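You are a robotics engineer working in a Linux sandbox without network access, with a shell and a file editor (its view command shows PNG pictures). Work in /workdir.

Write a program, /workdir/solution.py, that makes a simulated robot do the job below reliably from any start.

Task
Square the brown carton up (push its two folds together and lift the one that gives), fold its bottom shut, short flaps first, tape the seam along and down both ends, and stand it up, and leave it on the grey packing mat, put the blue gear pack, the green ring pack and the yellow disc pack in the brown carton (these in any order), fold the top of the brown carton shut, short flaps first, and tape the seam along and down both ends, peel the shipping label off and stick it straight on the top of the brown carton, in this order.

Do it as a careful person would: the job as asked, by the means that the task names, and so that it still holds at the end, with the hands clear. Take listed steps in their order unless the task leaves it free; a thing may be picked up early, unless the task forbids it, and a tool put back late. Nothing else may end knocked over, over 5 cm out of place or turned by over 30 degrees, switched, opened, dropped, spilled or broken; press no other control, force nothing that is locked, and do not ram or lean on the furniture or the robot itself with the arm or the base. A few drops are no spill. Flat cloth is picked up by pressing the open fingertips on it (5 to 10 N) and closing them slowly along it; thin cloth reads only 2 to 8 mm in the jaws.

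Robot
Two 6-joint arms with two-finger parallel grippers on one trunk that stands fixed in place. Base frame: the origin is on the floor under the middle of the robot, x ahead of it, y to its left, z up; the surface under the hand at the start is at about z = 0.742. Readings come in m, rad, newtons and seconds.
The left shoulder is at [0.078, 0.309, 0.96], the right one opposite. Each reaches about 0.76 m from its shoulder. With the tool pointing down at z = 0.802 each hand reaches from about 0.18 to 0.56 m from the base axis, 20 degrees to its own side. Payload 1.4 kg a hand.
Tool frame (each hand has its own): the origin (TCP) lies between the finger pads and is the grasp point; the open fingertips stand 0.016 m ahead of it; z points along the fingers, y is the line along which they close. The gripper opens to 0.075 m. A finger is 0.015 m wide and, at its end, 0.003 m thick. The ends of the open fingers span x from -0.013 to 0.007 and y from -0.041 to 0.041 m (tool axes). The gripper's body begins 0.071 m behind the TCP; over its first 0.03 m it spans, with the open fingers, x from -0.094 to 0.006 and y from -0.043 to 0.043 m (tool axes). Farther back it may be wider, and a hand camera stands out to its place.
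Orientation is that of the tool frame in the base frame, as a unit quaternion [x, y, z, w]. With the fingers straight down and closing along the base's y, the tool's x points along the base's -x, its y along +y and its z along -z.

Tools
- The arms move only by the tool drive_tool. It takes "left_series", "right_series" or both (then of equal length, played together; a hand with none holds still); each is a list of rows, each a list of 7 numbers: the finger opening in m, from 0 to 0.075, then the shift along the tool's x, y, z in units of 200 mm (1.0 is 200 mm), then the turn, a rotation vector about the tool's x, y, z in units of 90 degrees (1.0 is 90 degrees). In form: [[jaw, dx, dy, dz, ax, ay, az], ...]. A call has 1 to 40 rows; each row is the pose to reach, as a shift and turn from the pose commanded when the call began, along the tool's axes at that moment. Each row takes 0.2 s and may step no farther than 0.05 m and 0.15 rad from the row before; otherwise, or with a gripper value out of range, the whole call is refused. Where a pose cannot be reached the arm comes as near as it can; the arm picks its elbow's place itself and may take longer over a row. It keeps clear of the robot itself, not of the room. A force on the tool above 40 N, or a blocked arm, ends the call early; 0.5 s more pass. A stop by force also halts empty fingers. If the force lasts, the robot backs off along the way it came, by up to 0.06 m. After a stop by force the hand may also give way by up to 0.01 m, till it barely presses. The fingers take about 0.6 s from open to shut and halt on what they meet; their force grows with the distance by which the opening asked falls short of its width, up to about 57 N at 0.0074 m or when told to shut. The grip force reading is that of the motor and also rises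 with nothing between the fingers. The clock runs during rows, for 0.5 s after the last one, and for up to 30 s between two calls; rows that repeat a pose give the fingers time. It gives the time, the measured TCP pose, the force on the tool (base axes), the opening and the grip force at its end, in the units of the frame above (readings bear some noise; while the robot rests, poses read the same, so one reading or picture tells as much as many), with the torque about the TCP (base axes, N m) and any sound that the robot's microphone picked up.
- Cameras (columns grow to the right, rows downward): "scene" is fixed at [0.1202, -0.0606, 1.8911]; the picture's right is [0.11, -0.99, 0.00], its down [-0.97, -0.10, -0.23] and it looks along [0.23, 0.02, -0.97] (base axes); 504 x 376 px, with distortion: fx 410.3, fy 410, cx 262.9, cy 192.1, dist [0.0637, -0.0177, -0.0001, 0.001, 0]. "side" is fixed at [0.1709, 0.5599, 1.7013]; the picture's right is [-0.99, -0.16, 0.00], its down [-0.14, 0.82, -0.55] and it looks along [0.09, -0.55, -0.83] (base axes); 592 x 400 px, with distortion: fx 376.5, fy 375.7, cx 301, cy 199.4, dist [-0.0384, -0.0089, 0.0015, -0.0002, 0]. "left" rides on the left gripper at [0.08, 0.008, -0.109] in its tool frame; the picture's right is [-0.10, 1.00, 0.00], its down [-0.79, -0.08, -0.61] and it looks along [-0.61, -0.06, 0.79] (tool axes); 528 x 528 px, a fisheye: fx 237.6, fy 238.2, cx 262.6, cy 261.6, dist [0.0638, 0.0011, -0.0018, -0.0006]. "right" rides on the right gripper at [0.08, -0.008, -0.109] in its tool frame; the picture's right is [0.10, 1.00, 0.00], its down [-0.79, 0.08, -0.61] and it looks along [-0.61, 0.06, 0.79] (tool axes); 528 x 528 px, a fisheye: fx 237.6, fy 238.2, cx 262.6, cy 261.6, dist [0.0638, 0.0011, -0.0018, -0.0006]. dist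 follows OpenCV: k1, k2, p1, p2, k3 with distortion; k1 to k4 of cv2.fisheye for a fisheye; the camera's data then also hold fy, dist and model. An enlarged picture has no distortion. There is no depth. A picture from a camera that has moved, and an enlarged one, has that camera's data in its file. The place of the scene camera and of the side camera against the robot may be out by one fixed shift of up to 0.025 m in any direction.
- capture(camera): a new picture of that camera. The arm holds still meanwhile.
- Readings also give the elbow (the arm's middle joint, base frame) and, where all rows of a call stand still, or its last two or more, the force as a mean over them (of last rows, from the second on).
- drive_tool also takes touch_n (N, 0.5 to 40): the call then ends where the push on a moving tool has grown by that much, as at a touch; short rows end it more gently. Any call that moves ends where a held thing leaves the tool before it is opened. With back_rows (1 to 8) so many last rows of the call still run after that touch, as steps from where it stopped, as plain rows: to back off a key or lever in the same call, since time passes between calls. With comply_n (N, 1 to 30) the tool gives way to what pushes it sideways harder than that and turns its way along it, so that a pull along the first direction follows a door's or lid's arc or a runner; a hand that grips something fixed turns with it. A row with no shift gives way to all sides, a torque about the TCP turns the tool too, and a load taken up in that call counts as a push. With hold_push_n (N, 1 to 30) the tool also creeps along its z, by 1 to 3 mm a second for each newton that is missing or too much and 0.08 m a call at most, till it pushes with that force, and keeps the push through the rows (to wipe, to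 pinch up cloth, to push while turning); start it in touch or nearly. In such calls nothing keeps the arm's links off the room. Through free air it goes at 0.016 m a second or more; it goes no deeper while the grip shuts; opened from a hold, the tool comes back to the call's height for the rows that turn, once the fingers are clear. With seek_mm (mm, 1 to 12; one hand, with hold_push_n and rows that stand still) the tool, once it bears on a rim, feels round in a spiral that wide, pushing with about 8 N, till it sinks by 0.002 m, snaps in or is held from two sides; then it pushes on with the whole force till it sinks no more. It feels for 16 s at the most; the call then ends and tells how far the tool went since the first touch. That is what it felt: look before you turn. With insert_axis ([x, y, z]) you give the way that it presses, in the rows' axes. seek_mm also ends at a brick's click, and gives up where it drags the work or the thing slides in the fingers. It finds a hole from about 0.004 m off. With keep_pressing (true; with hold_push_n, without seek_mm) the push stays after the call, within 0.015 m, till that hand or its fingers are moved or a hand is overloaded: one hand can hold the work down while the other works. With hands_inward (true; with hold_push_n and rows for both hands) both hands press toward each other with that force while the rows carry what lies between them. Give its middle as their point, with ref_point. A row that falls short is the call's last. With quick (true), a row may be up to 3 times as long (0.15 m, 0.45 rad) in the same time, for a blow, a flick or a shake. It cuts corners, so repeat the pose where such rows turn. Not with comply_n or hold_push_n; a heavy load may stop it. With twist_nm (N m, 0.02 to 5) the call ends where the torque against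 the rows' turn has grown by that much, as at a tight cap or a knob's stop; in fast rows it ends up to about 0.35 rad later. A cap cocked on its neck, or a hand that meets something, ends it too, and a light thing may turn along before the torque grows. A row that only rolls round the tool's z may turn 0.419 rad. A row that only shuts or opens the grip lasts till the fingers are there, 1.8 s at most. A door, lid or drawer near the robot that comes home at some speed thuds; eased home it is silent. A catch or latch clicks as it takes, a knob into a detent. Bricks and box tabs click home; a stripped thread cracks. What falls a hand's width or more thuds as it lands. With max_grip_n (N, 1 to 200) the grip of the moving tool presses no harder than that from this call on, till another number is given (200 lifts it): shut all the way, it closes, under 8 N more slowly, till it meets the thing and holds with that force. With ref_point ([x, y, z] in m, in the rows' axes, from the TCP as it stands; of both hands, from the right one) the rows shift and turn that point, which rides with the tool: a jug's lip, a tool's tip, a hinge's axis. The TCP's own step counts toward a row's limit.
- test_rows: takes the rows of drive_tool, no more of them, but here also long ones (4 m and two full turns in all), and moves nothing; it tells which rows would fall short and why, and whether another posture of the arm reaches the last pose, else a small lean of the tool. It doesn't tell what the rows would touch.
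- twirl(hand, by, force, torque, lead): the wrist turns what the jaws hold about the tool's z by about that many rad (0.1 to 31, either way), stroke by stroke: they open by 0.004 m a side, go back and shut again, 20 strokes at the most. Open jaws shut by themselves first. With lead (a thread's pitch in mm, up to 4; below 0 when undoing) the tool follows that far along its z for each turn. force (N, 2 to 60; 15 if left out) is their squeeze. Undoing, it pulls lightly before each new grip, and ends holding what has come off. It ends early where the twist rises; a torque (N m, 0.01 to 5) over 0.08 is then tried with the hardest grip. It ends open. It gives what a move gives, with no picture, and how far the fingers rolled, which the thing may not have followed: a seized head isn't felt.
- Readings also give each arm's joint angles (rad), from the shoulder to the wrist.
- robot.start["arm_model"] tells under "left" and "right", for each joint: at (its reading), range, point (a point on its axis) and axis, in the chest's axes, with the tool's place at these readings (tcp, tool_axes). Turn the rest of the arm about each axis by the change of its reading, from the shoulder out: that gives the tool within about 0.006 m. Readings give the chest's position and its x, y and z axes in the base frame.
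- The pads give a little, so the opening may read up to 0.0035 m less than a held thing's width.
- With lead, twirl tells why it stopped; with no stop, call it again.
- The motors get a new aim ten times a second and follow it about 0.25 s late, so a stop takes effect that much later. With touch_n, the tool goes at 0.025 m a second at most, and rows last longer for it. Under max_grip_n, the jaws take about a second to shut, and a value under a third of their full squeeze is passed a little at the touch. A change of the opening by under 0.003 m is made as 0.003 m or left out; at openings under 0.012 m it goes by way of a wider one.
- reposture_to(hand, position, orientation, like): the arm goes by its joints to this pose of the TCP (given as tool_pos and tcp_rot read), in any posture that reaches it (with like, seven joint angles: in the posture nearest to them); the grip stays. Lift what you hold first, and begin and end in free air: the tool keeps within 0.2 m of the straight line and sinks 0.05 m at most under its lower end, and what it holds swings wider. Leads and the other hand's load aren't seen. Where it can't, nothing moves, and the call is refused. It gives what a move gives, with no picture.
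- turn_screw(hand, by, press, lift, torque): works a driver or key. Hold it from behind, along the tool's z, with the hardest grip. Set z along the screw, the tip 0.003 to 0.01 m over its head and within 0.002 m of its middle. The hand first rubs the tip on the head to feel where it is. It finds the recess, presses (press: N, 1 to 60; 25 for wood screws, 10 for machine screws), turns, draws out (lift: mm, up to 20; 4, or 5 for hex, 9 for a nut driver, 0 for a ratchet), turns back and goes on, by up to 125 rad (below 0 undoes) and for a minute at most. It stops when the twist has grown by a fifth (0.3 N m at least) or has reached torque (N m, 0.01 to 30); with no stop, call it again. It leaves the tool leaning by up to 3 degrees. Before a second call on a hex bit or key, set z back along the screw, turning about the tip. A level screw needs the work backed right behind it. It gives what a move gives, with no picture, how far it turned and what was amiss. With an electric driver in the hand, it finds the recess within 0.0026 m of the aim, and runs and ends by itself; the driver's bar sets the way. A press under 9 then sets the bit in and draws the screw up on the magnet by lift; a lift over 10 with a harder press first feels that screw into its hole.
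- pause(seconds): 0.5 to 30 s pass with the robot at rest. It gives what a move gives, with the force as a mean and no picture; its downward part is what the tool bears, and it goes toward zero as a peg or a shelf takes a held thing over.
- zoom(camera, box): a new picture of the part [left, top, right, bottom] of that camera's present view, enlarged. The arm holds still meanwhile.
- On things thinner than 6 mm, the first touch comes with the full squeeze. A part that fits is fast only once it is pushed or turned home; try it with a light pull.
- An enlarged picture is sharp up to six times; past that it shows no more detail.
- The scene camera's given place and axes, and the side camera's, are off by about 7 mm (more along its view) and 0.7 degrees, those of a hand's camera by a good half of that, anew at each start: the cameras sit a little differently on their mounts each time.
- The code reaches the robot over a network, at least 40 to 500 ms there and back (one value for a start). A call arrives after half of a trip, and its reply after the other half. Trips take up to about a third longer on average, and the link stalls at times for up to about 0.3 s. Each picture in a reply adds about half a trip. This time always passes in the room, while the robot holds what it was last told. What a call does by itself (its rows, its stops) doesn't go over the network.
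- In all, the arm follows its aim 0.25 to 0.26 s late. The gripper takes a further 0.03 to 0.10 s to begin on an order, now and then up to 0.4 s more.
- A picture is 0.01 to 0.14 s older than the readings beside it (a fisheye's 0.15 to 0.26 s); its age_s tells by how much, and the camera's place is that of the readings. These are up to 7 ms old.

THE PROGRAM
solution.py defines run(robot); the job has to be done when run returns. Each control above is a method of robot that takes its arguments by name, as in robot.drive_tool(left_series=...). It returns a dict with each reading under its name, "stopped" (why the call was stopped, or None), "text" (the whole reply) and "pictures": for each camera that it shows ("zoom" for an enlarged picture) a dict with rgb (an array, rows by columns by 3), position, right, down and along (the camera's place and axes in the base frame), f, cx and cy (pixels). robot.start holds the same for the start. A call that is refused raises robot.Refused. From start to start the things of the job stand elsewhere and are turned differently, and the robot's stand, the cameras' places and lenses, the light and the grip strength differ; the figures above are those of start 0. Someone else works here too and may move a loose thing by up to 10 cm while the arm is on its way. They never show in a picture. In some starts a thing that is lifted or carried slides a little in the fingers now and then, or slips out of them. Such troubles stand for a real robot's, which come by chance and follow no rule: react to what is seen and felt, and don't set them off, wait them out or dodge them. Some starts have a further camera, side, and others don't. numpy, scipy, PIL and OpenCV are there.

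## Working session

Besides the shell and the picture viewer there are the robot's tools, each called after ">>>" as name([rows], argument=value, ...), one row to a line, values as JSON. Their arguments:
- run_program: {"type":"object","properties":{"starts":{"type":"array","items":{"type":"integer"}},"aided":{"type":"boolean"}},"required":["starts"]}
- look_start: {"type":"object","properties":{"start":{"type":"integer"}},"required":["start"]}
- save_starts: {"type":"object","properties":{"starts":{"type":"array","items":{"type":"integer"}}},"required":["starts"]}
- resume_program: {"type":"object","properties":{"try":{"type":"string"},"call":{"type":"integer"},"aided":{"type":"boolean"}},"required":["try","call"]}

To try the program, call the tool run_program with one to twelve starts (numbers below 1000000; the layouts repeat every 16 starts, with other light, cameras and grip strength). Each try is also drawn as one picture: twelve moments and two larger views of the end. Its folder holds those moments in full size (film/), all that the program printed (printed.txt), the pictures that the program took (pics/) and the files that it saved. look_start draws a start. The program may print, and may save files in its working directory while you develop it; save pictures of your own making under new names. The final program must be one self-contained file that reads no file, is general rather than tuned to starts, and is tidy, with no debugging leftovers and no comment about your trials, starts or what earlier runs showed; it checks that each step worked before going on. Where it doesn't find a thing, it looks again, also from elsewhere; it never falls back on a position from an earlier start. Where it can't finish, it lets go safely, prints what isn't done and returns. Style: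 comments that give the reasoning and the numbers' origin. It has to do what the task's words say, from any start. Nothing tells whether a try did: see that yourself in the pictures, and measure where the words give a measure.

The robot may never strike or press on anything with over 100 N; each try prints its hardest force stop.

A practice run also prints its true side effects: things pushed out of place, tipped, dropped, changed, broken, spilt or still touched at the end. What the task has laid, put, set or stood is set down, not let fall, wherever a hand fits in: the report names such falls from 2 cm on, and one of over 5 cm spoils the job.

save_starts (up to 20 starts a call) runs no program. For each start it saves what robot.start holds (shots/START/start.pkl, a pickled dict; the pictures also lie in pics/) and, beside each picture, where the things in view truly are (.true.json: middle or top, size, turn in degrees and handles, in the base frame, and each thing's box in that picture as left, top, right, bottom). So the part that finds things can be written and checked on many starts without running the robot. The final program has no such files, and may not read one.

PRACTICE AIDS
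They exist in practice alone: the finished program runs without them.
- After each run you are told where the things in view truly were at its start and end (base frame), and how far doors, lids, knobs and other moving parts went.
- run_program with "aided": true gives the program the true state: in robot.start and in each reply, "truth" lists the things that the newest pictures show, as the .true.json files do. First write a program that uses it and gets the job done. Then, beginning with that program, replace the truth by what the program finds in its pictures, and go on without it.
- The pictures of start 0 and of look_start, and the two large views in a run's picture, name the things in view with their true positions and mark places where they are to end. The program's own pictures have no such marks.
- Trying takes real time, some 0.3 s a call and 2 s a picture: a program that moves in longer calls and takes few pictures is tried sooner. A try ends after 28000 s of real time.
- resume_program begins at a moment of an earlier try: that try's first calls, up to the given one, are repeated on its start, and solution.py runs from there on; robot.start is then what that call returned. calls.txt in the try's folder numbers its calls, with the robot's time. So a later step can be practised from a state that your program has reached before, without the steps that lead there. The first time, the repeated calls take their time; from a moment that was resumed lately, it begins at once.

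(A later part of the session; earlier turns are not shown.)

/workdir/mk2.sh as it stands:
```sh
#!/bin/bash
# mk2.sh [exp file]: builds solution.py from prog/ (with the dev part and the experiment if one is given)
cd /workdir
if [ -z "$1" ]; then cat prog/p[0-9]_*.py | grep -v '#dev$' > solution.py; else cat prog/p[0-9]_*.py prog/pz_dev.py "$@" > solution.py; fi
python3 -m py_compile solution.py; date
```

```bash
cd /workdir; cat prog/p4_things.py prog/p5_carton.py
```

```text
# ---------------------------------------------------------------------------------------------------------
# The things of the job, as sets of boxes that are fitted to the pictures
# ---------------------------------------------------------------------------------------------------------
def cast(eye, points, frames, halves):
    """Where the rays from the eye through the points enter each box: 1 is at the point, inf is a miss."""
    turned = np.swapaxes(axes(frames), -1, -2).astype(np.float32)
    start = turned @ (eye - place(frames))[..., None].astype(np.float32)
    pace = 1 / (turned @ (points - eye).T.astype(np.float32) + 1e-9)
    middle, reach = -start * pace, halves[:, :, None].astype(np.float32) * np.abs(pace)
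    enter, leave = (middle - reach).max(-2), (middle + reach).min(-2)
    return np.where((enter < leave) & (enter > 0), enter, np.float32(np.inf))


def box_edges(halves, spacing):
    """Points along the edges of boxes: the box's number, the place, the direction, and both faces' normals."""
    rows = []
    for part, half in enumerate(halves):
        for k, i, j in itertools.product(range(3), (-1, 1), (-1, 1)):
            along, one, two = np.roll(np.eye(3), -k, 0) * vec(1, i, j)[:, None]
            count = int(2 * half[k] / spacing)
            rows += [np.r_[part, (one + two + along * u) * half, along, one, two]
                     for u in (np.arange(count) + 0.5) / max(count, 1) * 2 - 1]
    rows = np.array(rows)
    return (rows[:, 0].astype(int), *np.split(rows[:, 1:], 4, 1))


class Thing:
    """A rigid thing. `parts` are its boxes: colour, pose in the thing's frame, half sizes. `unseen` are more
    boxes, which count only for keeping clear."""

    def __init__(self, name, parts, rest_z, spacing=0.006, unseen=()):
        self.name, self.rest_z, self.unseen = name, rest_z, unseen
        self.colours, self.local, self.halves = (np.array(column) for column in zip(*parts))
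        self.edges = box_edges(self.halves, spacing)
        self.pose, self.form = None, np.zeros(0)        # `form` holds the angles of what can move in it
        self.share = 0                                  # of its outline that fitted at the last look
        self.doubt = None

    def layout(self, form):
        return self.local

    def frames(self, x):
        """The poses of its boxes, for a twist from where it is thought to be, followed by a form."""
        return nudged(self.pose, x[..., :6])[..., None, :, :] @ self.layout(x[..., 6:])

    def boxes(self):
        return list(zip(self.pose @ self.layout(self.form), self.halves)) + [
            (self.pose @ frame, half) for frame, half in self.unseen]

    def corners(self):
        signs = np.array(list(itertools.product((-1, 1), repeat=3)))
        return np.vstack([carry(frame, signs * half) for frame, half in self.boxes()])

    def outline(self, view, frames):
        """The visible edges beyond which the camera sees the room, another colour or something well behind."""
        part, local, along, one, two = self.edges
        eye, R = place(view.frame), axes(frames)[part]
        points, first, second = (np.einsum("nij,nj->ni", R, v) for v in (local, one, two))
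        points += place(frames)[part]
        rim = ((eye - points) * first).sum(1) * ((eye - points) * second).sum(1) < 0
        part, local, along, one, two, points, first, second = (
            column[rim] for column in (*self.edges, points, first, second))
        inside, outside = (cast(eye, points + way * (first + second), frames, self.halves) for way in (-5e-4, 5e-4))
        distance = norm(points - eye)
        alone = np.isinf(outside.min(0)) | (self.colours[outside.argmin(0)] != self.colours[part])
        keep = ((1 - inside.min(0)) * distance < 0.004) & (alone | ((outside.min(0) - 1) * distance > 0.015))
        colours, alone = self.colours[part[keep]], alone[keep]

        def accept(log_inside, log_outside):
            good = np.zeros(log_inside.shape[:-1], bool)
            for colour in set(colours):
                mine = colours == colour
                good[mine] = view.coloured(log_inside[mine], colour) & ~(
                    alone[mine, None] & view.coloured(log_outside[mine], colour))
            return good

        return part[keep], local[keep], along[keep], (one + two)[keep], accept

    def likeness(self, views, spread, rng):
        """A score for guesses: the rays through the thing that show its colour, less those that don't."""
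        corners = self.corners()
        points = rng.uniform(corners.min(0) - spread - 0.015, corners.max(0) + spread + 0.015, (300, 3))
        shown = [np.array([view.shows(points, colour) for colour in self.colours]) for view in views]
        rays = np.arange(len(points))
        most = max(sum((s[0] > 0).sum() for s in shown), 20)

        def score(guesses):
            total = 0
            for view, colours in zip(views, shown):
                depth = cast(place(view.frame), points, self.frames(guesses), self.halves)
                total = total + (colours[depth.argmin(-2), rays] * np.isfinite(depth.min(-2))).sum(-1)
            return total / most

        return lambda guesses: np.concatenate([score(g) for g in np.array_split(guesses, len(guesses) // 100 + 1)])

    def fit(self, views, sd, counts=(), reaches=(6, 4, 3, 2)):
        """Corrects pose and form, which may be off by about `sd` (a twist, then the form's angles). With
        `counts` a rough search by its colour comes first."""
        x = mean = np.r_[np.zeros(6), self.form]
        cov, rng = np.diag(np.square(sd)), np.random.default_rng(0)
        if counts:
            x = search(self.likeness(views, 1.5 * sd[:3], rng), mean, cov, counts, rng)
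        x, cov, self.share = refine(views, self.frames, self.outline, x, mean, cov, reaches)
        self.pose, self.form, self.doubt = nudged(self.pose, x[:6]), x[6:], np.sqrt(np.diag(cov))
        return self.share

    def spot(self, views, mat):
        """Where on the table most pictures show its colour, at about the height of its middle."""
        points = carry(mat, np.moveaxis(np.mgrid[-0.2:0.3:0.008, -0.56:0.6:0.008, 0:1], 0, -1)[:, :, 0])
        points[..., 2] = self.rest_z
        votes = np.array([view.shows(points, self.colours[0]) for view in views])
        agreed = np.where(votes > 0, votes, 2 * votes).sum(0) / (np.abs(votes).sum(0) + 1)
        size = np.sort(self.halves[0])[1] / 0.008
        agreed = ndimage.gaussian_filter(np.maximum(agreed, 0), 0.7 * max(size, 2))
        return points[np.unravel_index(agreed.argmax(), agreed.shape)], agreed.max()


def on_table(shift, yaw):
    """The doubt of a pose on the table; its height and tilt are known but for errors of the cameras."""
    return np.r_[shift, shift, 0.0015, np.radians([0.5, 0.5, yaw])]


def nearest_views(views, point, count):
    return sorted((view for view in views if view.sees(point)), key=lambda v: norm(place(v.frame) - point))[:count]


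# Sizes of the packs, the gun and the feeder were measured in pictures.
PACK_SIZES = {"blue": vec(0.092, 0.048, 0.028), "green": vec(0.094, 0.048, 0.03), "yellow": vec(0.05, 0.05, 0.028)}
# The gun's frame: x from the handle to the head, y away from the roller's side, z along the roll's axis.
ROLL, ROLLER, HANDLE = vec(0.0368, 0.009, 0.001), vec(0.1415, -0.0505, 0), vec(-0.087, -0.018, 0)
# The feeder's frame: the label sticks out toward -y.
LABEL_HALF, LABEL_PLACE = vec(0.036, 0.023, 0.0003), vec(0, -0.06, 0.038)


def new_pack(colour):
    size = PACK_SIZES[colour]
    return Thing(colour + " pack", [(colour, np.eye(4), size / 2)], TABLE_Z + size[2] / 2, 0.004)


def new_gun():
    roll = [("orange", pose(ROLL, turn(Z, angle)), vec(0.0527, 0.0105, 0.024)) for angle in np.arange(8) * 22.5]
    return Thing("gun", roll + [("red", pose(HANDLE), vec(0.064, 0.0095, 0.0155))], TABLE_Z + 0.029,
                 unseen=[(pose((0.12, -0.04, 0)), vec(0.033, 0.023, 0.029))])


def new_feeder():
    parts = [("dark", np.eye(4), vec(0.06, 0.059, 0.0375)), ("white", pose(LABEL_PLACE), LABEL_HALF)]
    return Thing("feeder", parts, TABLE_Z + 0.0375, 0.004)


# The carton, measured in pictures: length and width between its creases, thickness, and the flaps' length.
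# The long flaps' creases lie 4 mm farther out than those of the short ones.
LENGTH, WIDTH, THICK, FLAP = 0.22, 0.15, 0.0035, 0.075
LONG_CREASE, SHORT_CREASE = 0.0505, 0.0466
FORM = "shear", "front", "right", "back", "left"


class Carton(Thing):
    """Its frame has x along its length and z toward the end that is being worked on. That end points up when
    the carton stands, and toward the flat pose's -y when it lies. The form holds the angle between its walls
    (90 when square), then the fold of the four flaps of that end and of the far end (0 open, 90 shut), in the
    order front (-y), right (+x), back, left."""

    def __init__(self):
        lengths, creases = (LENGTH, WIDTH) * 2, (LONG_CREASE, SHORT_CREASE) * 2
        walls = [vec(length, THICK, 2 * crease) / 2 for length, crease in zip(lengths, creases)]
        flaps = [vec(length - 0.007, THICK, FLAP) / 2 for length in lengths]
        super().__init__("carton", [("card", np.eye(4), half) for half in walls + flaps + flaps], MAT_Z, 0.008)
        self.form, self.standing = np.r_[2.0, np.zeros(8)], False

    def layout(self, form):
        shear, none = form[..., 0], 0 * form[..., 0]
        side = np.stack([cosd(shear), sind(shear), none], -1) * WIDTH / 2
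        # A lying carton rests on its front wall, so its middle sinks as it shears.
        middle = np.stack([none, (sind(shear) - 1) * WIDTH / 2 * (not self.standing), none], -1)
        walls = np.stack([pose(middle + offset, turn(Z, angle)) for offset, angle in (
            (-side, none), (X * LENGTH / 2, shear), (side, none + 180), (-X * LENGTH / 2, shear + 180))], -3)
        walls = walls @ pose(-Y * THICK / 2)
        creases = np.outer((LONG_CREASE, SHORT_CREASE) * 2, Z)
        near = walls @ pose(creases, turn(X, -form[..., 1:5])) @ pose(Z * FLAP / 2)
        far = walls @ pose(-creases, turn(X, form[..., 5:9])) @ pose(-Z * FLAP / 2)
        return np.concatenate([walls, near, far], -3)

    def posed(self, pose=None, **angles):
        """A copy that stands otherwise; `angles` may name shear, front, right, back and left."""
        other = copy.copy(self)
        other.pose = self.pose if pose is None else pose
        other.form = np.array([angles.get(name, now) for name, now in itertools.zip_longest(FORM, self.form)])
        return other

    def lay(self, x, y, yaw, standing):
        """Thinks of it as resting on the mat there."""
        self.standing = standing
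        height = LONG_CREASE + (THICK / 2 if self.form[5] > 45 else FLAP) if standing else WIDTH / 2 + THICK
        self.pose = flat_pose(x, y, yaw, MAT_Z + height) @ pose(0 * Z, turn(X, 0 if standing else 90))

    @property
    def yaw(self):
        return heading(self.pose[:3, 0])

    @property
    def foot(self):
        """The flat pose on the mat under its middle."""
        return flat_pose(*place(self.pose)[:2], self.yaw, MAT_Z)


def find_anywhere(thing, views, mat, good=0.55):
    """Finds a thing that rests on the table, wherever and however it is turned. Its colour tells about where
    it is; the likeliest turns are then fitted one by one, till the share `good` of its outline fits."""
    point, agreed = thing.spot(views, mat)
    near = nearest_views(views, point, 4)
    thing.share = 0
    if agreed < 0.1 or not near:
        return 0
    if isinstance(thing, Carton):
        thing.lay(*point[:2], 0, thing.standing)
    else:
        thing.pose = pose(point)
    rng, size, start = np.random.default_rng(0), np.ptp(thing.corners(), axis=0).max(), (thing.pose, thing.form)
    guesses = np.tile(np.r_[np.zeros(6), thing.form], (8, 120, 1))
    guesses[..., 5] = (np.arange(8)[:, None] + rng.random((8, 120))) * math.pi / 4
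    guesses[..., :3] = rng.normal(0, 0.008 + 0.1 * size, (8, 120, 3)) * (1, 1, 0) - spin(
        Z, guesses[..., 5]) @ (place(thing.local[0]) * (1, 1, 0))
    scores = thing.likeness(near, size * vec(0.3, 0.3, 0), rng)(np.vstack(guesses)).reshape(8, -1)
    fits = []
    for sector in np.argsort(-scores.max(1)):
        thing.pose, thing.form = nudged(start[0], guesses[sector, scores[sector].argmax(), :6]), start[1]
        thing.fit(near, np.r_[on_table(0.015, 12), np.full(len(thing.form), 0.5)], (300, 120, 120))
        fits.append((thing.share, thing.pose, thing.form))
        if thing.share > good:
            break
    thing.share, thing.pose, thing.form = max(fits, key=lambda fit: fit[0])
    return thing.share


def face_flat_right(carton, views):
    """A flat carton's outline is the same after a half turn, but the dark slots between its upper flaps lie off
    its middle, toward the left fold."""
    darkness = []
    for way in (1, -1):
        lines = np.array([[(way * (WIDTH - LENGTH) / 2 + x, side * y, 0.011) for x in np.arange(-6, 7) * 0.002]
                          for side in (-1, 1) for y in np.arange(0.06, 0.12, 0.01)])
        points = carry(carton.foot, lines)
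        dips = [(np.median(log, -1) - log.min(-1))[view.sees(points).all(-1)]
                for view in views for log in [view.sample(view.log[..., 1], view.project(points))]]
        darkness.append(np.concatenate(dips + [[0]]).mean())
    note('   slots', fmt(darkness, 1, 2), level=2)  #dev
    if darkness[1] > darkness[0]:
        carton.lay(*place(carton.pose)[:2], carton.yaw + 180, False)
        carton.fit(views, np.r_[on_table(0.004, 2), np.full(9, 0.5)])


def look_from(rig, arm, points, distance=(0.22, 0.42), elevation=(35, 80), avoid=()):
    """Takes the hand by a short way to where its camera shows the points and much of the mat's outline, and
    takes a picture. It keeps away from the places of the views `avoid`."""
    tools, share = viewpoints(rig, arm, points, distance, elevation)
    if not len(tools):
        raise Mishap(f"the {arm.name} camera finds no place to look from")
    way = norm((arm.joints(tools)[0] - arm.joints(arm.aim)[0]) * (1, 1, 1, 0.6, 0.6, 0.4))
    merit = 4 * share + in_sight(arm, tools, carry(rig.mat, MAT_POINTS[::6])) - 0.5 * way
    for view in avoid:
        merit -= np.exp(-(norm(carry(tools, camera_place(arm.name)) - place(view.frame)) / 0.15) ** 2)
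    rig.travel(arm, tools[merit.argmax()])
    return take_view(rig, arm)


# ---------------------------------------------------------------------------------------------------------
# Handling the carton
# ---------------------------------------------------------------------------------------------------------
def see_carton(rig, carton, shift=0.008, yaw=4, shear=4, near=(4, 4, 4, 4), arms=None):
    """Looks from both sides and corrects the carton, which may be off by about so much (m, degrees)."""
    views = []
    for arm in arms or rig.arms:
        views.append(look_from(rig, arm, carton.corners(), avoid=views))
    sd = np.r_[on_table(shift, yaw), shear, near, [2] * 4]
    before = carton.pose, carton.form
    if carton.fit(views, sd, reaches=(10, 7, 5, 3, 2)) < 0.65:
        first = carton.share, carton.pose, carton.form
        carton.pose, carton.form = before
        if carton.fit(views, 2.5 * sd, (1000, 400, 400, 400)) < first[0]:
            carton.share, carton.pose, carton.form = first
    report(rig, carton, views, before)  #dev
    return views


def slide_flat(rig, carton, goal):
    """Takes the flat carton between two fingertips, by its folds or its flaps' edges, and slides it toward the
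    goal, turning it by 40 degrees at most. Pressed on from above, it would stick to the mat."""
    by = np.clip(wrap(heading(goal[:3, 0]) - carton.yaw), -40, 40)
    quarters = round((carton.yaw + by / 2 + 90) / 90)
    rightward, forward = (turn(Z, -90 * quarters) @ v for v in (X, Y))
    half = LONG_CREASE + FLAP if quarters % 2 else (LENGTH + WIDTH) / 2
    flanks = np.array([(x, y, -1) for x in (0, -1) for y in (-0.47, 0.47)]).T      # the shut fingers' edges

    def grip(arm, feet, offset):
        inward = -MIRROR[arm.name] * rightward
        spot = offset * forward - half * inward
        spot[2] = 0.002 if spot[0] < -0.1 else 0.0055       # the right part of the flat stands 5 mm off the mat
        track = np.vstack([carry(feet[0], spot - 0.016 * inward + [0.035 * Z, 0 * Z]), carry(feet, spot)])
        normals = axes(feet) @ inward

        def make(azimuth, tilt, roll):
            R = attitude(heading(track[4] - ARM_BASE[arm.name]) + azimuth, tilt, roll)
            points = leading(R, normals[2])
            rise = rise_of(R, points)
            # The tip has to meet the low edge with its very end, or with a flank that doesn't hang over it.
            square = ((normals[::4] @ R @ flanks / (R @ flanks)[:, 2:]).max((1, 2)) < 0.3) & (rise < 0.0045)
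            return only(square, holding(track + rise[:, None, None] * Z, R[:, None], points[:, None])), points

        return *rig.plan(arm, "slide the carton", make, [(-110, 0, 110), (5, 30, 55), (-180, 180)],
                         dict.fromkeys((0, 1, 4, 6), {}), gap=0, but=[carton], beside=FAR_AWAY), normals

    def plan(option):
        end = flat_pose(*place(goal)[:2] + (0, option[0]), carton.yaw + by, MAT_Z)
        feet = blend(carton.foot, end, np.linspace(0, 1, 5)[:, None])
        return {arm: grip(arm, feet, option[1]) for arm in rig.arms}, end

    grips, end = first_of(plan, list(itertools.product((0, -0.025, 0.025), (0, -0.045, 0.045, -0.09, 0.09))))
    for arm, (way, arm.point, normals) in grips.items():
        rig.travel(arm, way[0], 0)
        rig.settle(arm, way[1], step=0.012)
    rig.move({arm: shifted(way[2], 0.003 * normals[0]) for arm, (way, _, normals) in grips.items()}, step=0.005)
    rig.move({arm: way[2:] for arm, (way, _, normals) in grips.items()},
             {arm: 3 * normals for arm, (way, _, normals) in grips.items()}, step=0.01, least=3, rest=2)
    note('   lag', *(fmt(arm.where() - carry(arm.aim, arm.point)) + fmt(arm.force, 1) for arm in grips), level=2)  #dev
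    rig.move({arm: shifted(way[-1], np.array([0 * Z, -0.01 * normals[-1], 0.04 * Z - 0.01 * normals[-1]]))
              for arm, (way, _, normals) in grips.items()}, {arm: np.zeros((3, 3)) for arm in grips}, least=2)
    carton.lay(*place(end)[:2], carton.yaw + by, False)


def square_up(rig, carton):
    """The lower long flap stands 4 mm proud of the short flap above it. The left fingertip pins that ledge
    while the right hand pushes the right fold in and lifts it. The creases spring back by about 50 degrees,
    so the walls are led on to their stop at 135."""
    left, right = rig.arms
    shear = carton.form[0]
    wall = carton.foot @ pose(-X * WIDTH / 2 * cosd(shear))     # under the middle of the front wall
    ledge = -SHORT_CREASE - FLAP
    swept = wall @ pose((-0.1, 0, 0.08)), vec(0.2, -ledge, 0.07)        # by the rising flaps

    def make_pin(along, azimuth, tilt, roll):
        # The tip slides in just over the lower flap, till it has pushed the edge of the upper one on by 3 mm.
        R = attitude(carton.yaw + azimuth, tilt, roll)
        points = leading(R, wall[:3, 1])
        spots = np.c_[along, 0 * along + ledge, 0.0045 + rise_of(R, points)]
        track = spots[:, None] + [(0, -0.018, 0.025), (0, -0.014, 0), (0, 0.003, 0)]
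        return holding(carry(wall, track), R[:, None], points[:, None]), points

    pin, left.point = rig.plan(left, "pin the carton", make_pin,
                               [(-0.03, 0.015, 0.022), (45, 65, 85), (35, 50, 56), (-105, -90, -75)],
                               {0: {}, 1: {}, 2: {"touched": [swept]}}, gap=0, but=[carton], beside=FAR_AWAY)

    # The lower one of the open right fingers slips under the fold and follows the right wall round its crease.
    angles = np.linspace(max(shear - 10, 0), 138, 15)
    radius = WIDTH - 0.012 - 0.0002 * np.minimum(angles, 90)
    arc = np.c_[LENGTH / 2 + radius * cosd(angles), 0 * angles, 0.003 + radius * sind(angles)]
    arc = np.vstack([arc[0] + (0.04, 0, 0.025), arc[0] + X * 0.035, arc])
    # Each of the four creases resists with some 0.2 N m more once it has yielded.
    pushes = np.interp(angles, (20, 90), (0, 5))[:, None] * np.c_[-sind(angles), 0 * angles, cosd(angles)]

    def make_lift(across, azimuth, tilt, side):
        side = np.where(side > 0, 1, -1)
        lower = np.outer(side, Y) * (OPEN / 2 + 0.0015) + TIP
        R = attitude(carton.yaw + azimuth, tilt, 90 * side)
        return holding(carry(wall, across[:, None, None] * Y + arc), R[:, None], lower[:, None]), lower

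    lift, right.point = rig.plan(right, "lift the fold", make_lift,
                                 [(-0.04, -0.025, 0.04), (110, 135, 160), (35, 45, 55), (-1, 1)],
                                 {0: {"but": ()}, 1: {}, 2: {}, 11: {}, 16: {}}, gap=OPEN, but=[carton],
                                 beside=left.spheres(left.joints(pin[2])[0], 0))
    rig.travel(right, lift[0], OPEN)
    rig.travel(left, pin[0], 0)
    rig.settle(left, pin[1], step=0.012)
    rig.shift(left, place(pin[2]) - place(pin[1]), step=0.004)
    rig.move({left: shifted(pin[2], -Z * 0.002)}, {left: 2 * wall[:3, 1] - 8 * Z}, least=4, rest=1)
    rig.settle(right, lift[1], step=0.012)
    pushes = pushes @ axes(wall).T
    rig.move({right: lift[2:7]}, {right: pushes[:5]}, step=0.005)
    rig.move({right: lift[7:]}, {right: pushes[5:]}, step=0.008, rest=6)
    watch(rig, right, left)  #dev
    back = [k for k in range(13, -1, -1) if angles[k] > 65]
    rig.move({right: lift[2:][back]}, {right: 0 * Z}, step=0.012)
    rig.move({left: [pin[2], pin[0]], right: [right.aim, shifted(right.aim, wall[:3, 0] * 0.03)]},
             {left: np.zeros((2, 3))}, least=2)
    carton.pose = shifted(carton.pose, wall[:3, 0] * WIDTH / 2 * (cosd(84) - cosd(shear)))
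    carton.form = carton.posed(shear=84).form


def stand_up(rig, carton, goal):
    """The right hand pinches the upper long flap, carries the lying carton to the goal and swings it up onto its
    far end. The wrist can't make the whole quarter turn, so the hand begins ahead of the flap. In the air the
    carton's weight bends that flap by some 11 degrees; it lands on its front edge and is tipped upright on that."""
    arm = rig.right
    edge = vec(0, -WIDTH / 2 - THICK, -LONG_CREASE - (THICK / 2 if carton.form[5] > 45 else FLAP))
    angles, lifts = vec(0, 15, 35, 55, 70, 70, 80, 90), vec(0, 0.02, 0.035, 0.035, 0.03, 0, 0, 0)
    edges = blend(carton.foot @ pose(-Y * edge[2]), goal @ pose(Y * edge[1]), vec(0, 0.05, 0.4, 0.8, 1, 1, 1, 1)[:, None])
    poses = edges @ pose(np.outer(lifts, Z), turn(X, 90 - angles)) @ pose(-edge)
    crease = vec(WIDTH / 2 * cosd(carton.form[0]), WIDTH / 2 + THICK / 2, LONG_CREASE)
    level = carton.pose @ pose(crease, turn(X, carton.form[3]))

    def make(along, height, swing, ahead, behind, side):
        grips = pose(np.c_[along, 0 * along, height], turn(Y, swing) @ turn(Z, (side > 0) * 180) @ DOWN)
        leads = (np.outer(ahead, (1, 0.8, 0.4, 0, 0, 0, 0, 0)) - np.outer(behind, (0, 0, 0, 0, 0, 0, 0.4, 1))
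                 + (0, 3, 8, 12, 11, 8, 3, 0))
        ways = poses @ pose(crease, turn(X, -leads)) @ grips[:, None]
        first, back = pose(place(level @ grips), axes(ways[:, 0])), (FLAP + 0.026 - height)[:, None]
        return [np.concatenate([shifted(first, back * level[:3, 2])[:, None], first[:, None], ways,
                                shifted(ways[:, -1], back * (Z - 0.5 * goal[:3, 1]))[:, None]], 1)]

    way, = rig.plan(arm, "stand the carton up", make,
                    [(-0.05, 0.01, 0.07), (0.03, 0.042, 0.055), (-25, 0, 45), (15, 22, 32), (0, 2, 14), (-1, 1)],
                    {0: {}, 1: {"but": ()}, 3: {}, 6: {}, 9: {}, 10: {}}, gap=0.06, but=[carton], beside=FAR_AWAY)
    arm.point = 0 * Z
    rig.park(rig.left)
    rig.travel(arm, way[0], 0.06)
    rig.move({arm: way[1]}, step=0.012, rest=1)
    rig.set_jaw(arm, 0)
    if not 0.0005 < arm.gap < 0.007:
        rig.set_jaw(arm, 0.06)
        rig.move({arm: way[0]})
        raise Mishap("the flap wasn't caught")
    rig.move({arm: way[2:7]}, step=0.012, rest=2)
    watch(rig, arm)  #dev
    rig.move({arm: way[7:-1]}, step=0.008, rest=2)
    watch(rig, arm)  #dev
    rig.set_jaw(arm, 0.04)
    rig.move({arm: way[-1]})
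    carton.lay(*place(goal)[:2], heading(goal[:3, 0]), True)
```

```bash
cd /workdir; cat prog/pz_dev.py; cat exp/f2.py; cat exp/f4.py; cat cal/fake.py; cat tmp/k1.py; cat lib2.py; cat lastm.sh
```

```text
# ---- development only
import pickle, glob, os, time as _time
np.set_printoptions(precision=4, suppress=True, linewidth=200)
LEVEL = 1; SPY = [None]
def note(*a, level=1):
    if level <= LEVEL: print(*a)
class Spy:
    """wraps the robot: keeps truth, prints odd lines"""
    def __init__(s, robot, n=0):
        s.r = robot; s.fake = 0; s.truth = {}; s.start = robot.start; s.Refused = robot.Refused; s.n = n; s.last = robot.start; s.note(robot.start); s.t0 = _time.time(); SPY[0] = s
    def note(s, r):
        for t in r.get('truth') or []: s.truth[t['name']] = t
        if 'time' in r: s.last = r
    def __getattr__(s, k):
        f = getattr(s.r, k)
        def g(**kw):
            s.n += 1; r = f(**kw); s.note(r)
            extra = [l[:150] for l in r['text'].split('\n') if l and not l.startswith(('time', 'left_', 'right_', 'chest', 'left joints', 'right joints', 'stops so far', 'heard: rip'))]
            if extra and k == 'drive_tool': print('   >>', s.n, extra)
            return r
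        return g
def pack_view(v): return dict(lens=v.lens, frame=v.frame, white=v.white, shown=np.packbits(v.shown), fit=v.fit)
def unpack_view(d):
    v = View(d['lens'], d['frame']); v.white = d['white']; v.shown = np.unpackbits(d['shown'])[:v.shown.size].reshape(v.shown.shape); v.fit = d['fit']; return v
def fmt(v, k=1e3, n=0): return '[' + ' '.join('%.*f' % (n, x * k) for x in np.ravel(v)) + ']'
class _P(pickle.Pickler):
    def persistent_id(s, o):
        if isinstance(o, Spy): return ('spy',)
        if isinstance(o, type) and globals().get(o.__name__) is o and o.__name__ in ('Rig', 'Arm', 'Thing', 'Carton', 'Job', 'View'): return ('cls', o.__name__)
class _U(pickle.Unpickler):
    def persistent_load(s, p): return SPY[0] if p[0] == 'spy' else globals()[p[1]]
def dump(o, f):
    with open(f, 'wb') as h: _P(h).dump(o)
def undump(f):
    with open(f, 'rb') as h: return _U(h).load()
def mark(job, name):
    s = SPY[0]; note('== %s at call %d, t %.0f, real %.0f' % (name, s.n, s.last['time'], _time.time() - s.t0))
    if not getattr(s, 'fake', 0): dump((job, s.truth), 'state_%d.pkl' % s.n)
def resume(robot, f):
    s = Spy(robot, int(f.split('_')[-1][:-4])); job, t = undump('/workdir/runs/' + f); s.truth = {**t, **s.truth}; return job
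def to_model(rig): return rig.mat @ pose(-vec(*SPY[0].truth['grey packing mat']['top']))
def angles():
    T = SPY[0].truth; return ' '.join(''.join(w[0] for w in k.split()[2:]) + '=%.0f' % t['now'] for k, t in sorted(T.items(), key=lambda kt: kt[0].split()[::-1]) if k.startswith('brown carton') and 'now' in t)
def peek(rig, what, cam='scene'):
    if LEVEL < 2 or getattr(SPY[0], 'fake', 0): return
    rig.read(rig.robot.capture(camera=cam)); t = SPY[0].truth.get('brown carton')
    if t: print('   peek', what, t['centre'], t['yaw'], t['tilt'], angles())
def report(rig, thing, views, before):
    s = SPY[0]
    if getattr(s, 'fake', 0): return
    dump(dict(views=[pack_view(v) for v in views], thing=thing, before=before, truth=s.truth, mat=rig.mat), 'look_%d.pkl' % s.n)
    note('  saw', s.n, thing.name, '%.2f' % thing.share, fmt(place(thing.pose)), 'yaw %.1f' % heading(thing.pose[:3, 0]), fmt(thing.form, 1), 'moved', fmt(place(thing.pose) - place(before[0])))
    t = s.truth.get('brown carton')
    if t and thing.name == 'carton':
        F = thing.pose @ thing.layout(thing.form); p = carry(to_model(rig), vec(*t['centre'])); d = place(F[[0, 2]]) - p; k = norm(d).argmin()
        note('      err', fmt(d[k], n=1), '%.1f' % wrap(thing.yaw - heading(rig.mat[:3, 0]) - t['yaw'], 180), angles())
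def watch(rig, *arms, level=2):
    """pictures that don't teach the model, and how each arm stands against its aim"""
    if LEVEL < level or SPY[0].fake: return
    for a in arms: rig.read(rig.robot.capture(camera=a.name))
    print('   watch', SPY[0].n, *(a.name[0] + fmt(a.where() - carry(a.aim, a.point)) + fmt(a.force, 1) for a in arms), angles())
FREE = []
def explain(rig, arm, what, way, free, values, checks, scene):
    FREE.append((free, arm.name[0] + '.' + what))
    if not (LEVEL >= 3 or LEVEL >= 1 and free < 0.3): return
    o = []
    for T, (k, special) in zip(way, checks.items()):
        s = {**scene, **special}; f = rig.freedom(arm, T[None], **s)[0]; q, room = arm.joints(T); sp = arm.spheres(q, s.get('gap')); but = s.get('but', ())
        if f > free + .1 or f > .9: continue
        d = {n: box_gaps(sp, b) for n, b in rig.boxes.items() if n not in but and n != 'table'}
        d.update({t.name.split()[0] + str(j): box_gaps(sp, b) for t in rig.things if t not in but for j, b in enumerate(t.boxes())})
        behind = (carry(T, TIP) - sp[:, :3]) @ T[:3, 2]; behind[HAND_SPHERES:] = 1
        d.update({'T%d' % j: np.where(behind < .02, 1, box_gaps(sp, b)) for j, b in enumerate([*s.get('touched', ()), rig.boxes['table']])})
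        am = np.clip(.2 * behind, .005, .02); n = min(d, key=lambda n: (d[n] / am).min()); i = (d[n] / am).argmin()
        other = s.get('beside'); ap = sphere_gap(sp, rig.other(arm).body() if other is None else other)
        m = np.r_[q - arm.error[:6] - JOINT_LOW, JOINT_HIGH - q + arm.error[:6]]; j = 'reach' if m.min() > room + 1e-6 else 'j%d%s' % (m.argmin() % 6 + 1, '-+'[m.argmin() // 6])
        o.append('%d:%s' % (k, j if abs(room / .2 - f) < 1e-6 else 'arm%.0f' % (ap * 1e3) if abs((ap - .01) / .03 - f) < 1e-6 else '%s#%d=%.0f' % (n, i, d[n][i] * 1e3)))
    print('   plan %s %s %.2f' % (arm.name[0], what, free), '[' + ' '.join('%.0f' % (v * 1e3 if abs(v) < .3 else v) for v in values) + ']', *o)

def run(robot):
    global LEVEL; LEVEL=1
    spy=Spy(robot); rig=Rig(spy); views=get_bearings(rig)
    carton=Carton(); things=[carton,new_gun(),new_feeder()]+[new_pack(c) for c in PACK_SIZES]
    for t in things: print(t.name,'%.2f'%find_anywhere(t,views,rig.mat),end='; ')
    face_flat_right(carton,nearest_views(views,place(carton.pose),6)); rig.things=things; del rig.boxes['unseen']
    report(rig,carton,[],(carton.pose,0)); mark(rig,'found')
    m=place(rig.mat); y=np.clip(-.12,m[1]+.06,m[1]+.09); goal=flat_pose(max(.42,m[0]-.14),y,-85,MAT_Z)
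    g=flat_pose(np.clip(.49,m[0]-.06,m[0]+.05),y,-96,MAT_Z)@pose(X*.075)
    print('slide goal',fmt(place(g)))
    for k in range(5):
        if (abs(place(g)-place(carton.foot))<(.015,.035,1)).all() and abs(wrap(carton.yaw+96))<7: break
        slide_flat(rig,carton,g); see_carton(rig,carton,.02,8,.5,(1,)*4)
    LEVEL=2; mark(rig,"slid"); square_up(rig,carton); see_carton(rig,carton,shear=8); mark(rig,'squared')
    print('stand goal',fmt(place(goal)))
    stand_up(rig,carton,goal); see_carton(rig,carton,.015); mark(rig,'stood')

def run(robot):
    global LEVEL; LEVEL=2
    rig=resume(robot,'064_start22/state_66.pkl'); carton=rig.things[0]
    square_up(rig,carton)
"""kinematic stand-in for the robot, to test reach and free ways on all layouts"""
exec(open('/workdir/cal/replay.py').read())
import json
def load_truth(s):
    T={}
    for f in glob.glob('/workdir/shots/%d/pics/*.true.json'%s):
        d=json.load(open(f))
        for t in (d if isinstance(d,list) else d.get('things',d)): T[t['name']]=t
    return T
class Kin:
    class Refused(Exception): pass
    def __init__(s,truth):
        s.T={h:pose((.27,-MIRROR[h]*.47,1.03),attitude(-MIRROR[h]*30,15)) for h in MIRROR}; s.gap={h:.075 for h in MIRROR}; s.start=s.reply(); s.start['truth']=list(truth.values()); s.held=.003
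    def reply(s):
        r=dict(text='',stopped=None,time=0)
        for h in MIRROR: r.update({h+'_tool_pos':place(s.T[h]),h+'_tcp_rot':Rotation.from_matrix(axes(s.T[h])).as_quat(),h+'_finger_gap':s.gap[h],h+'_ft_force':[0,0,0]})
        return r
    def drive_tool(s,**kw):
        for h in MIRROR:
            if h+'_series' in kw: r=np.array(kw[h+'_series'][-1]); s.T[h]=s.T[h]@pose(r[1:4]*.2,from_rotvec(r[4:]*math.pi/2)); s.gap[h]=max(r[0],s.held)
        return s.reply()
    def reposture_to(s,**kw): return s.reply()
def fake_rig(l):
    T=load_truth(l); spy=Spy(Kin(T)); spy.fake=1; rig=Rig(spy); rig.mat=flat_pose(*MATS[l],0,MAT_Z)
    rig.boxes['leaflet']=rig.mat@pose((0.39,-0.09,0.07),turn(Y,36)),vec(.11,.3,.2)
    for a in rig.arms: a.command_for=lambda q,push,before,a=a: chain(a.name,q)[0]; a.link_angles=lambda a=a:a.q; a.error=a.error*0
    rig.lose_step(rig.arms)
    c=Carton(); t=T['brown carton inside']; p=carry(tpose(t,np.eye(4),'top'),vec(.075,.045,0)); c.lay(p[0],p[1],t['yaw'],False)
    gun=new_gun(); gun.pose=flat_pose(MATS[l][0]-.016,MATS[l][1]-.341,10,.769); fe=new_feeder(); fe.pose=tpose(T['shipping label'],np.eye(4))@pose(-LABEL_PLACE)
    ps=[new_pack(k) for k in PACK_SIZES]
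    for p,n in zip(ps,('blue gear pack','green ring pack','yellow disc pack')): p.pose=tpose(T[n],np.eye(4))
    rig.things=[c,gun,fe]+ps
    return rig
def take_view(rig,arm):
    class V: frame=arm.aim@pose(camera_place(arm.name))
    return V
def _fit(self,*a,**k): self.share=1; return 1
Thing.fit=_fit
exec(open('/workdir/cal/fake.py').read()); LEVEL=int(sys.argv[1])
for l in (map(int,sys.argv[2:]) if sys.argv[2:] else range(16)):
    t0=time.time(); FREE.clear(); rig=fake_rig(l); carton=rig.things[0]
    m=place(rig.mat); y=np.clip(-.12,m[1]+.06,m[1]+.09); goal=flat_pose(max(.42,m[0]-.14),y,-85,MAT_Z); n=0
    g=flat_pose(np.clip(.49,m[0]-.06,m[0]+.05),y,-96,MAT_Z)@pose(X*.075)
    try:
        for k in range(5):
            if (abs(place(g)-place(carton.foot))<(.015,.035,1)).all() and abs(wrap(carton.yaw+96))<7: break
            slide_flat(rig,carton,g); see_carton(rig,carton); n+=1
        square_up(rig,carton); see_carton(rig,carton); stand_up(rig,carton,goal); see_carton(rig,carton); r='ok'
    except Mishap as e: r=e
    print(l,n,r,SPY[0].n,'%.0fs'%(time.time()-t0),*('%s %.2f;'%(n,f) for f,n in FREE if f<.7))
import glob as _g, os as _o
_o.environ['OMP_NUM_THREADS']='1'; _o.environ['OPENBLAS_NUM_THREADS']='1'
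for _f in sorted(_g.glob('/workdir/prog/p[0-9z]_*.py')): exec(compile(open(_f).read(),_f,'exec'))
MATS=[(.385,-.25),(.435,-.3),(.385,-.3),(.485,-.2),(.585,-.25),(.535,-.35),(.385,-.25),(.585,-.3),(.385,-.2),(.435,-.25),(.485,-.15),(.435,-.25),(.485,-.25),(.485,-.2),(.385,-.3),(.385,-.25)]
#!/bin/bash
# lastm.sh cols scale [glob] [sed range]: montage of the newest run's own pictures -> tmp/a.png
d=$(ls -d /workdir/runs/* | sort -V | tail -1); cd $d/pics
python3 /workdir/mont.py /workdir/tmp/a.png $1 $2 $(ls ${3:-*.png} | grep -v '^000' | sed -n "${4:-p}")
```

```bash
cd /workdir; ./mk2.sh exp/f2.py
```

```text
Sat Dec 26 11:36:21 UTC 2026
```

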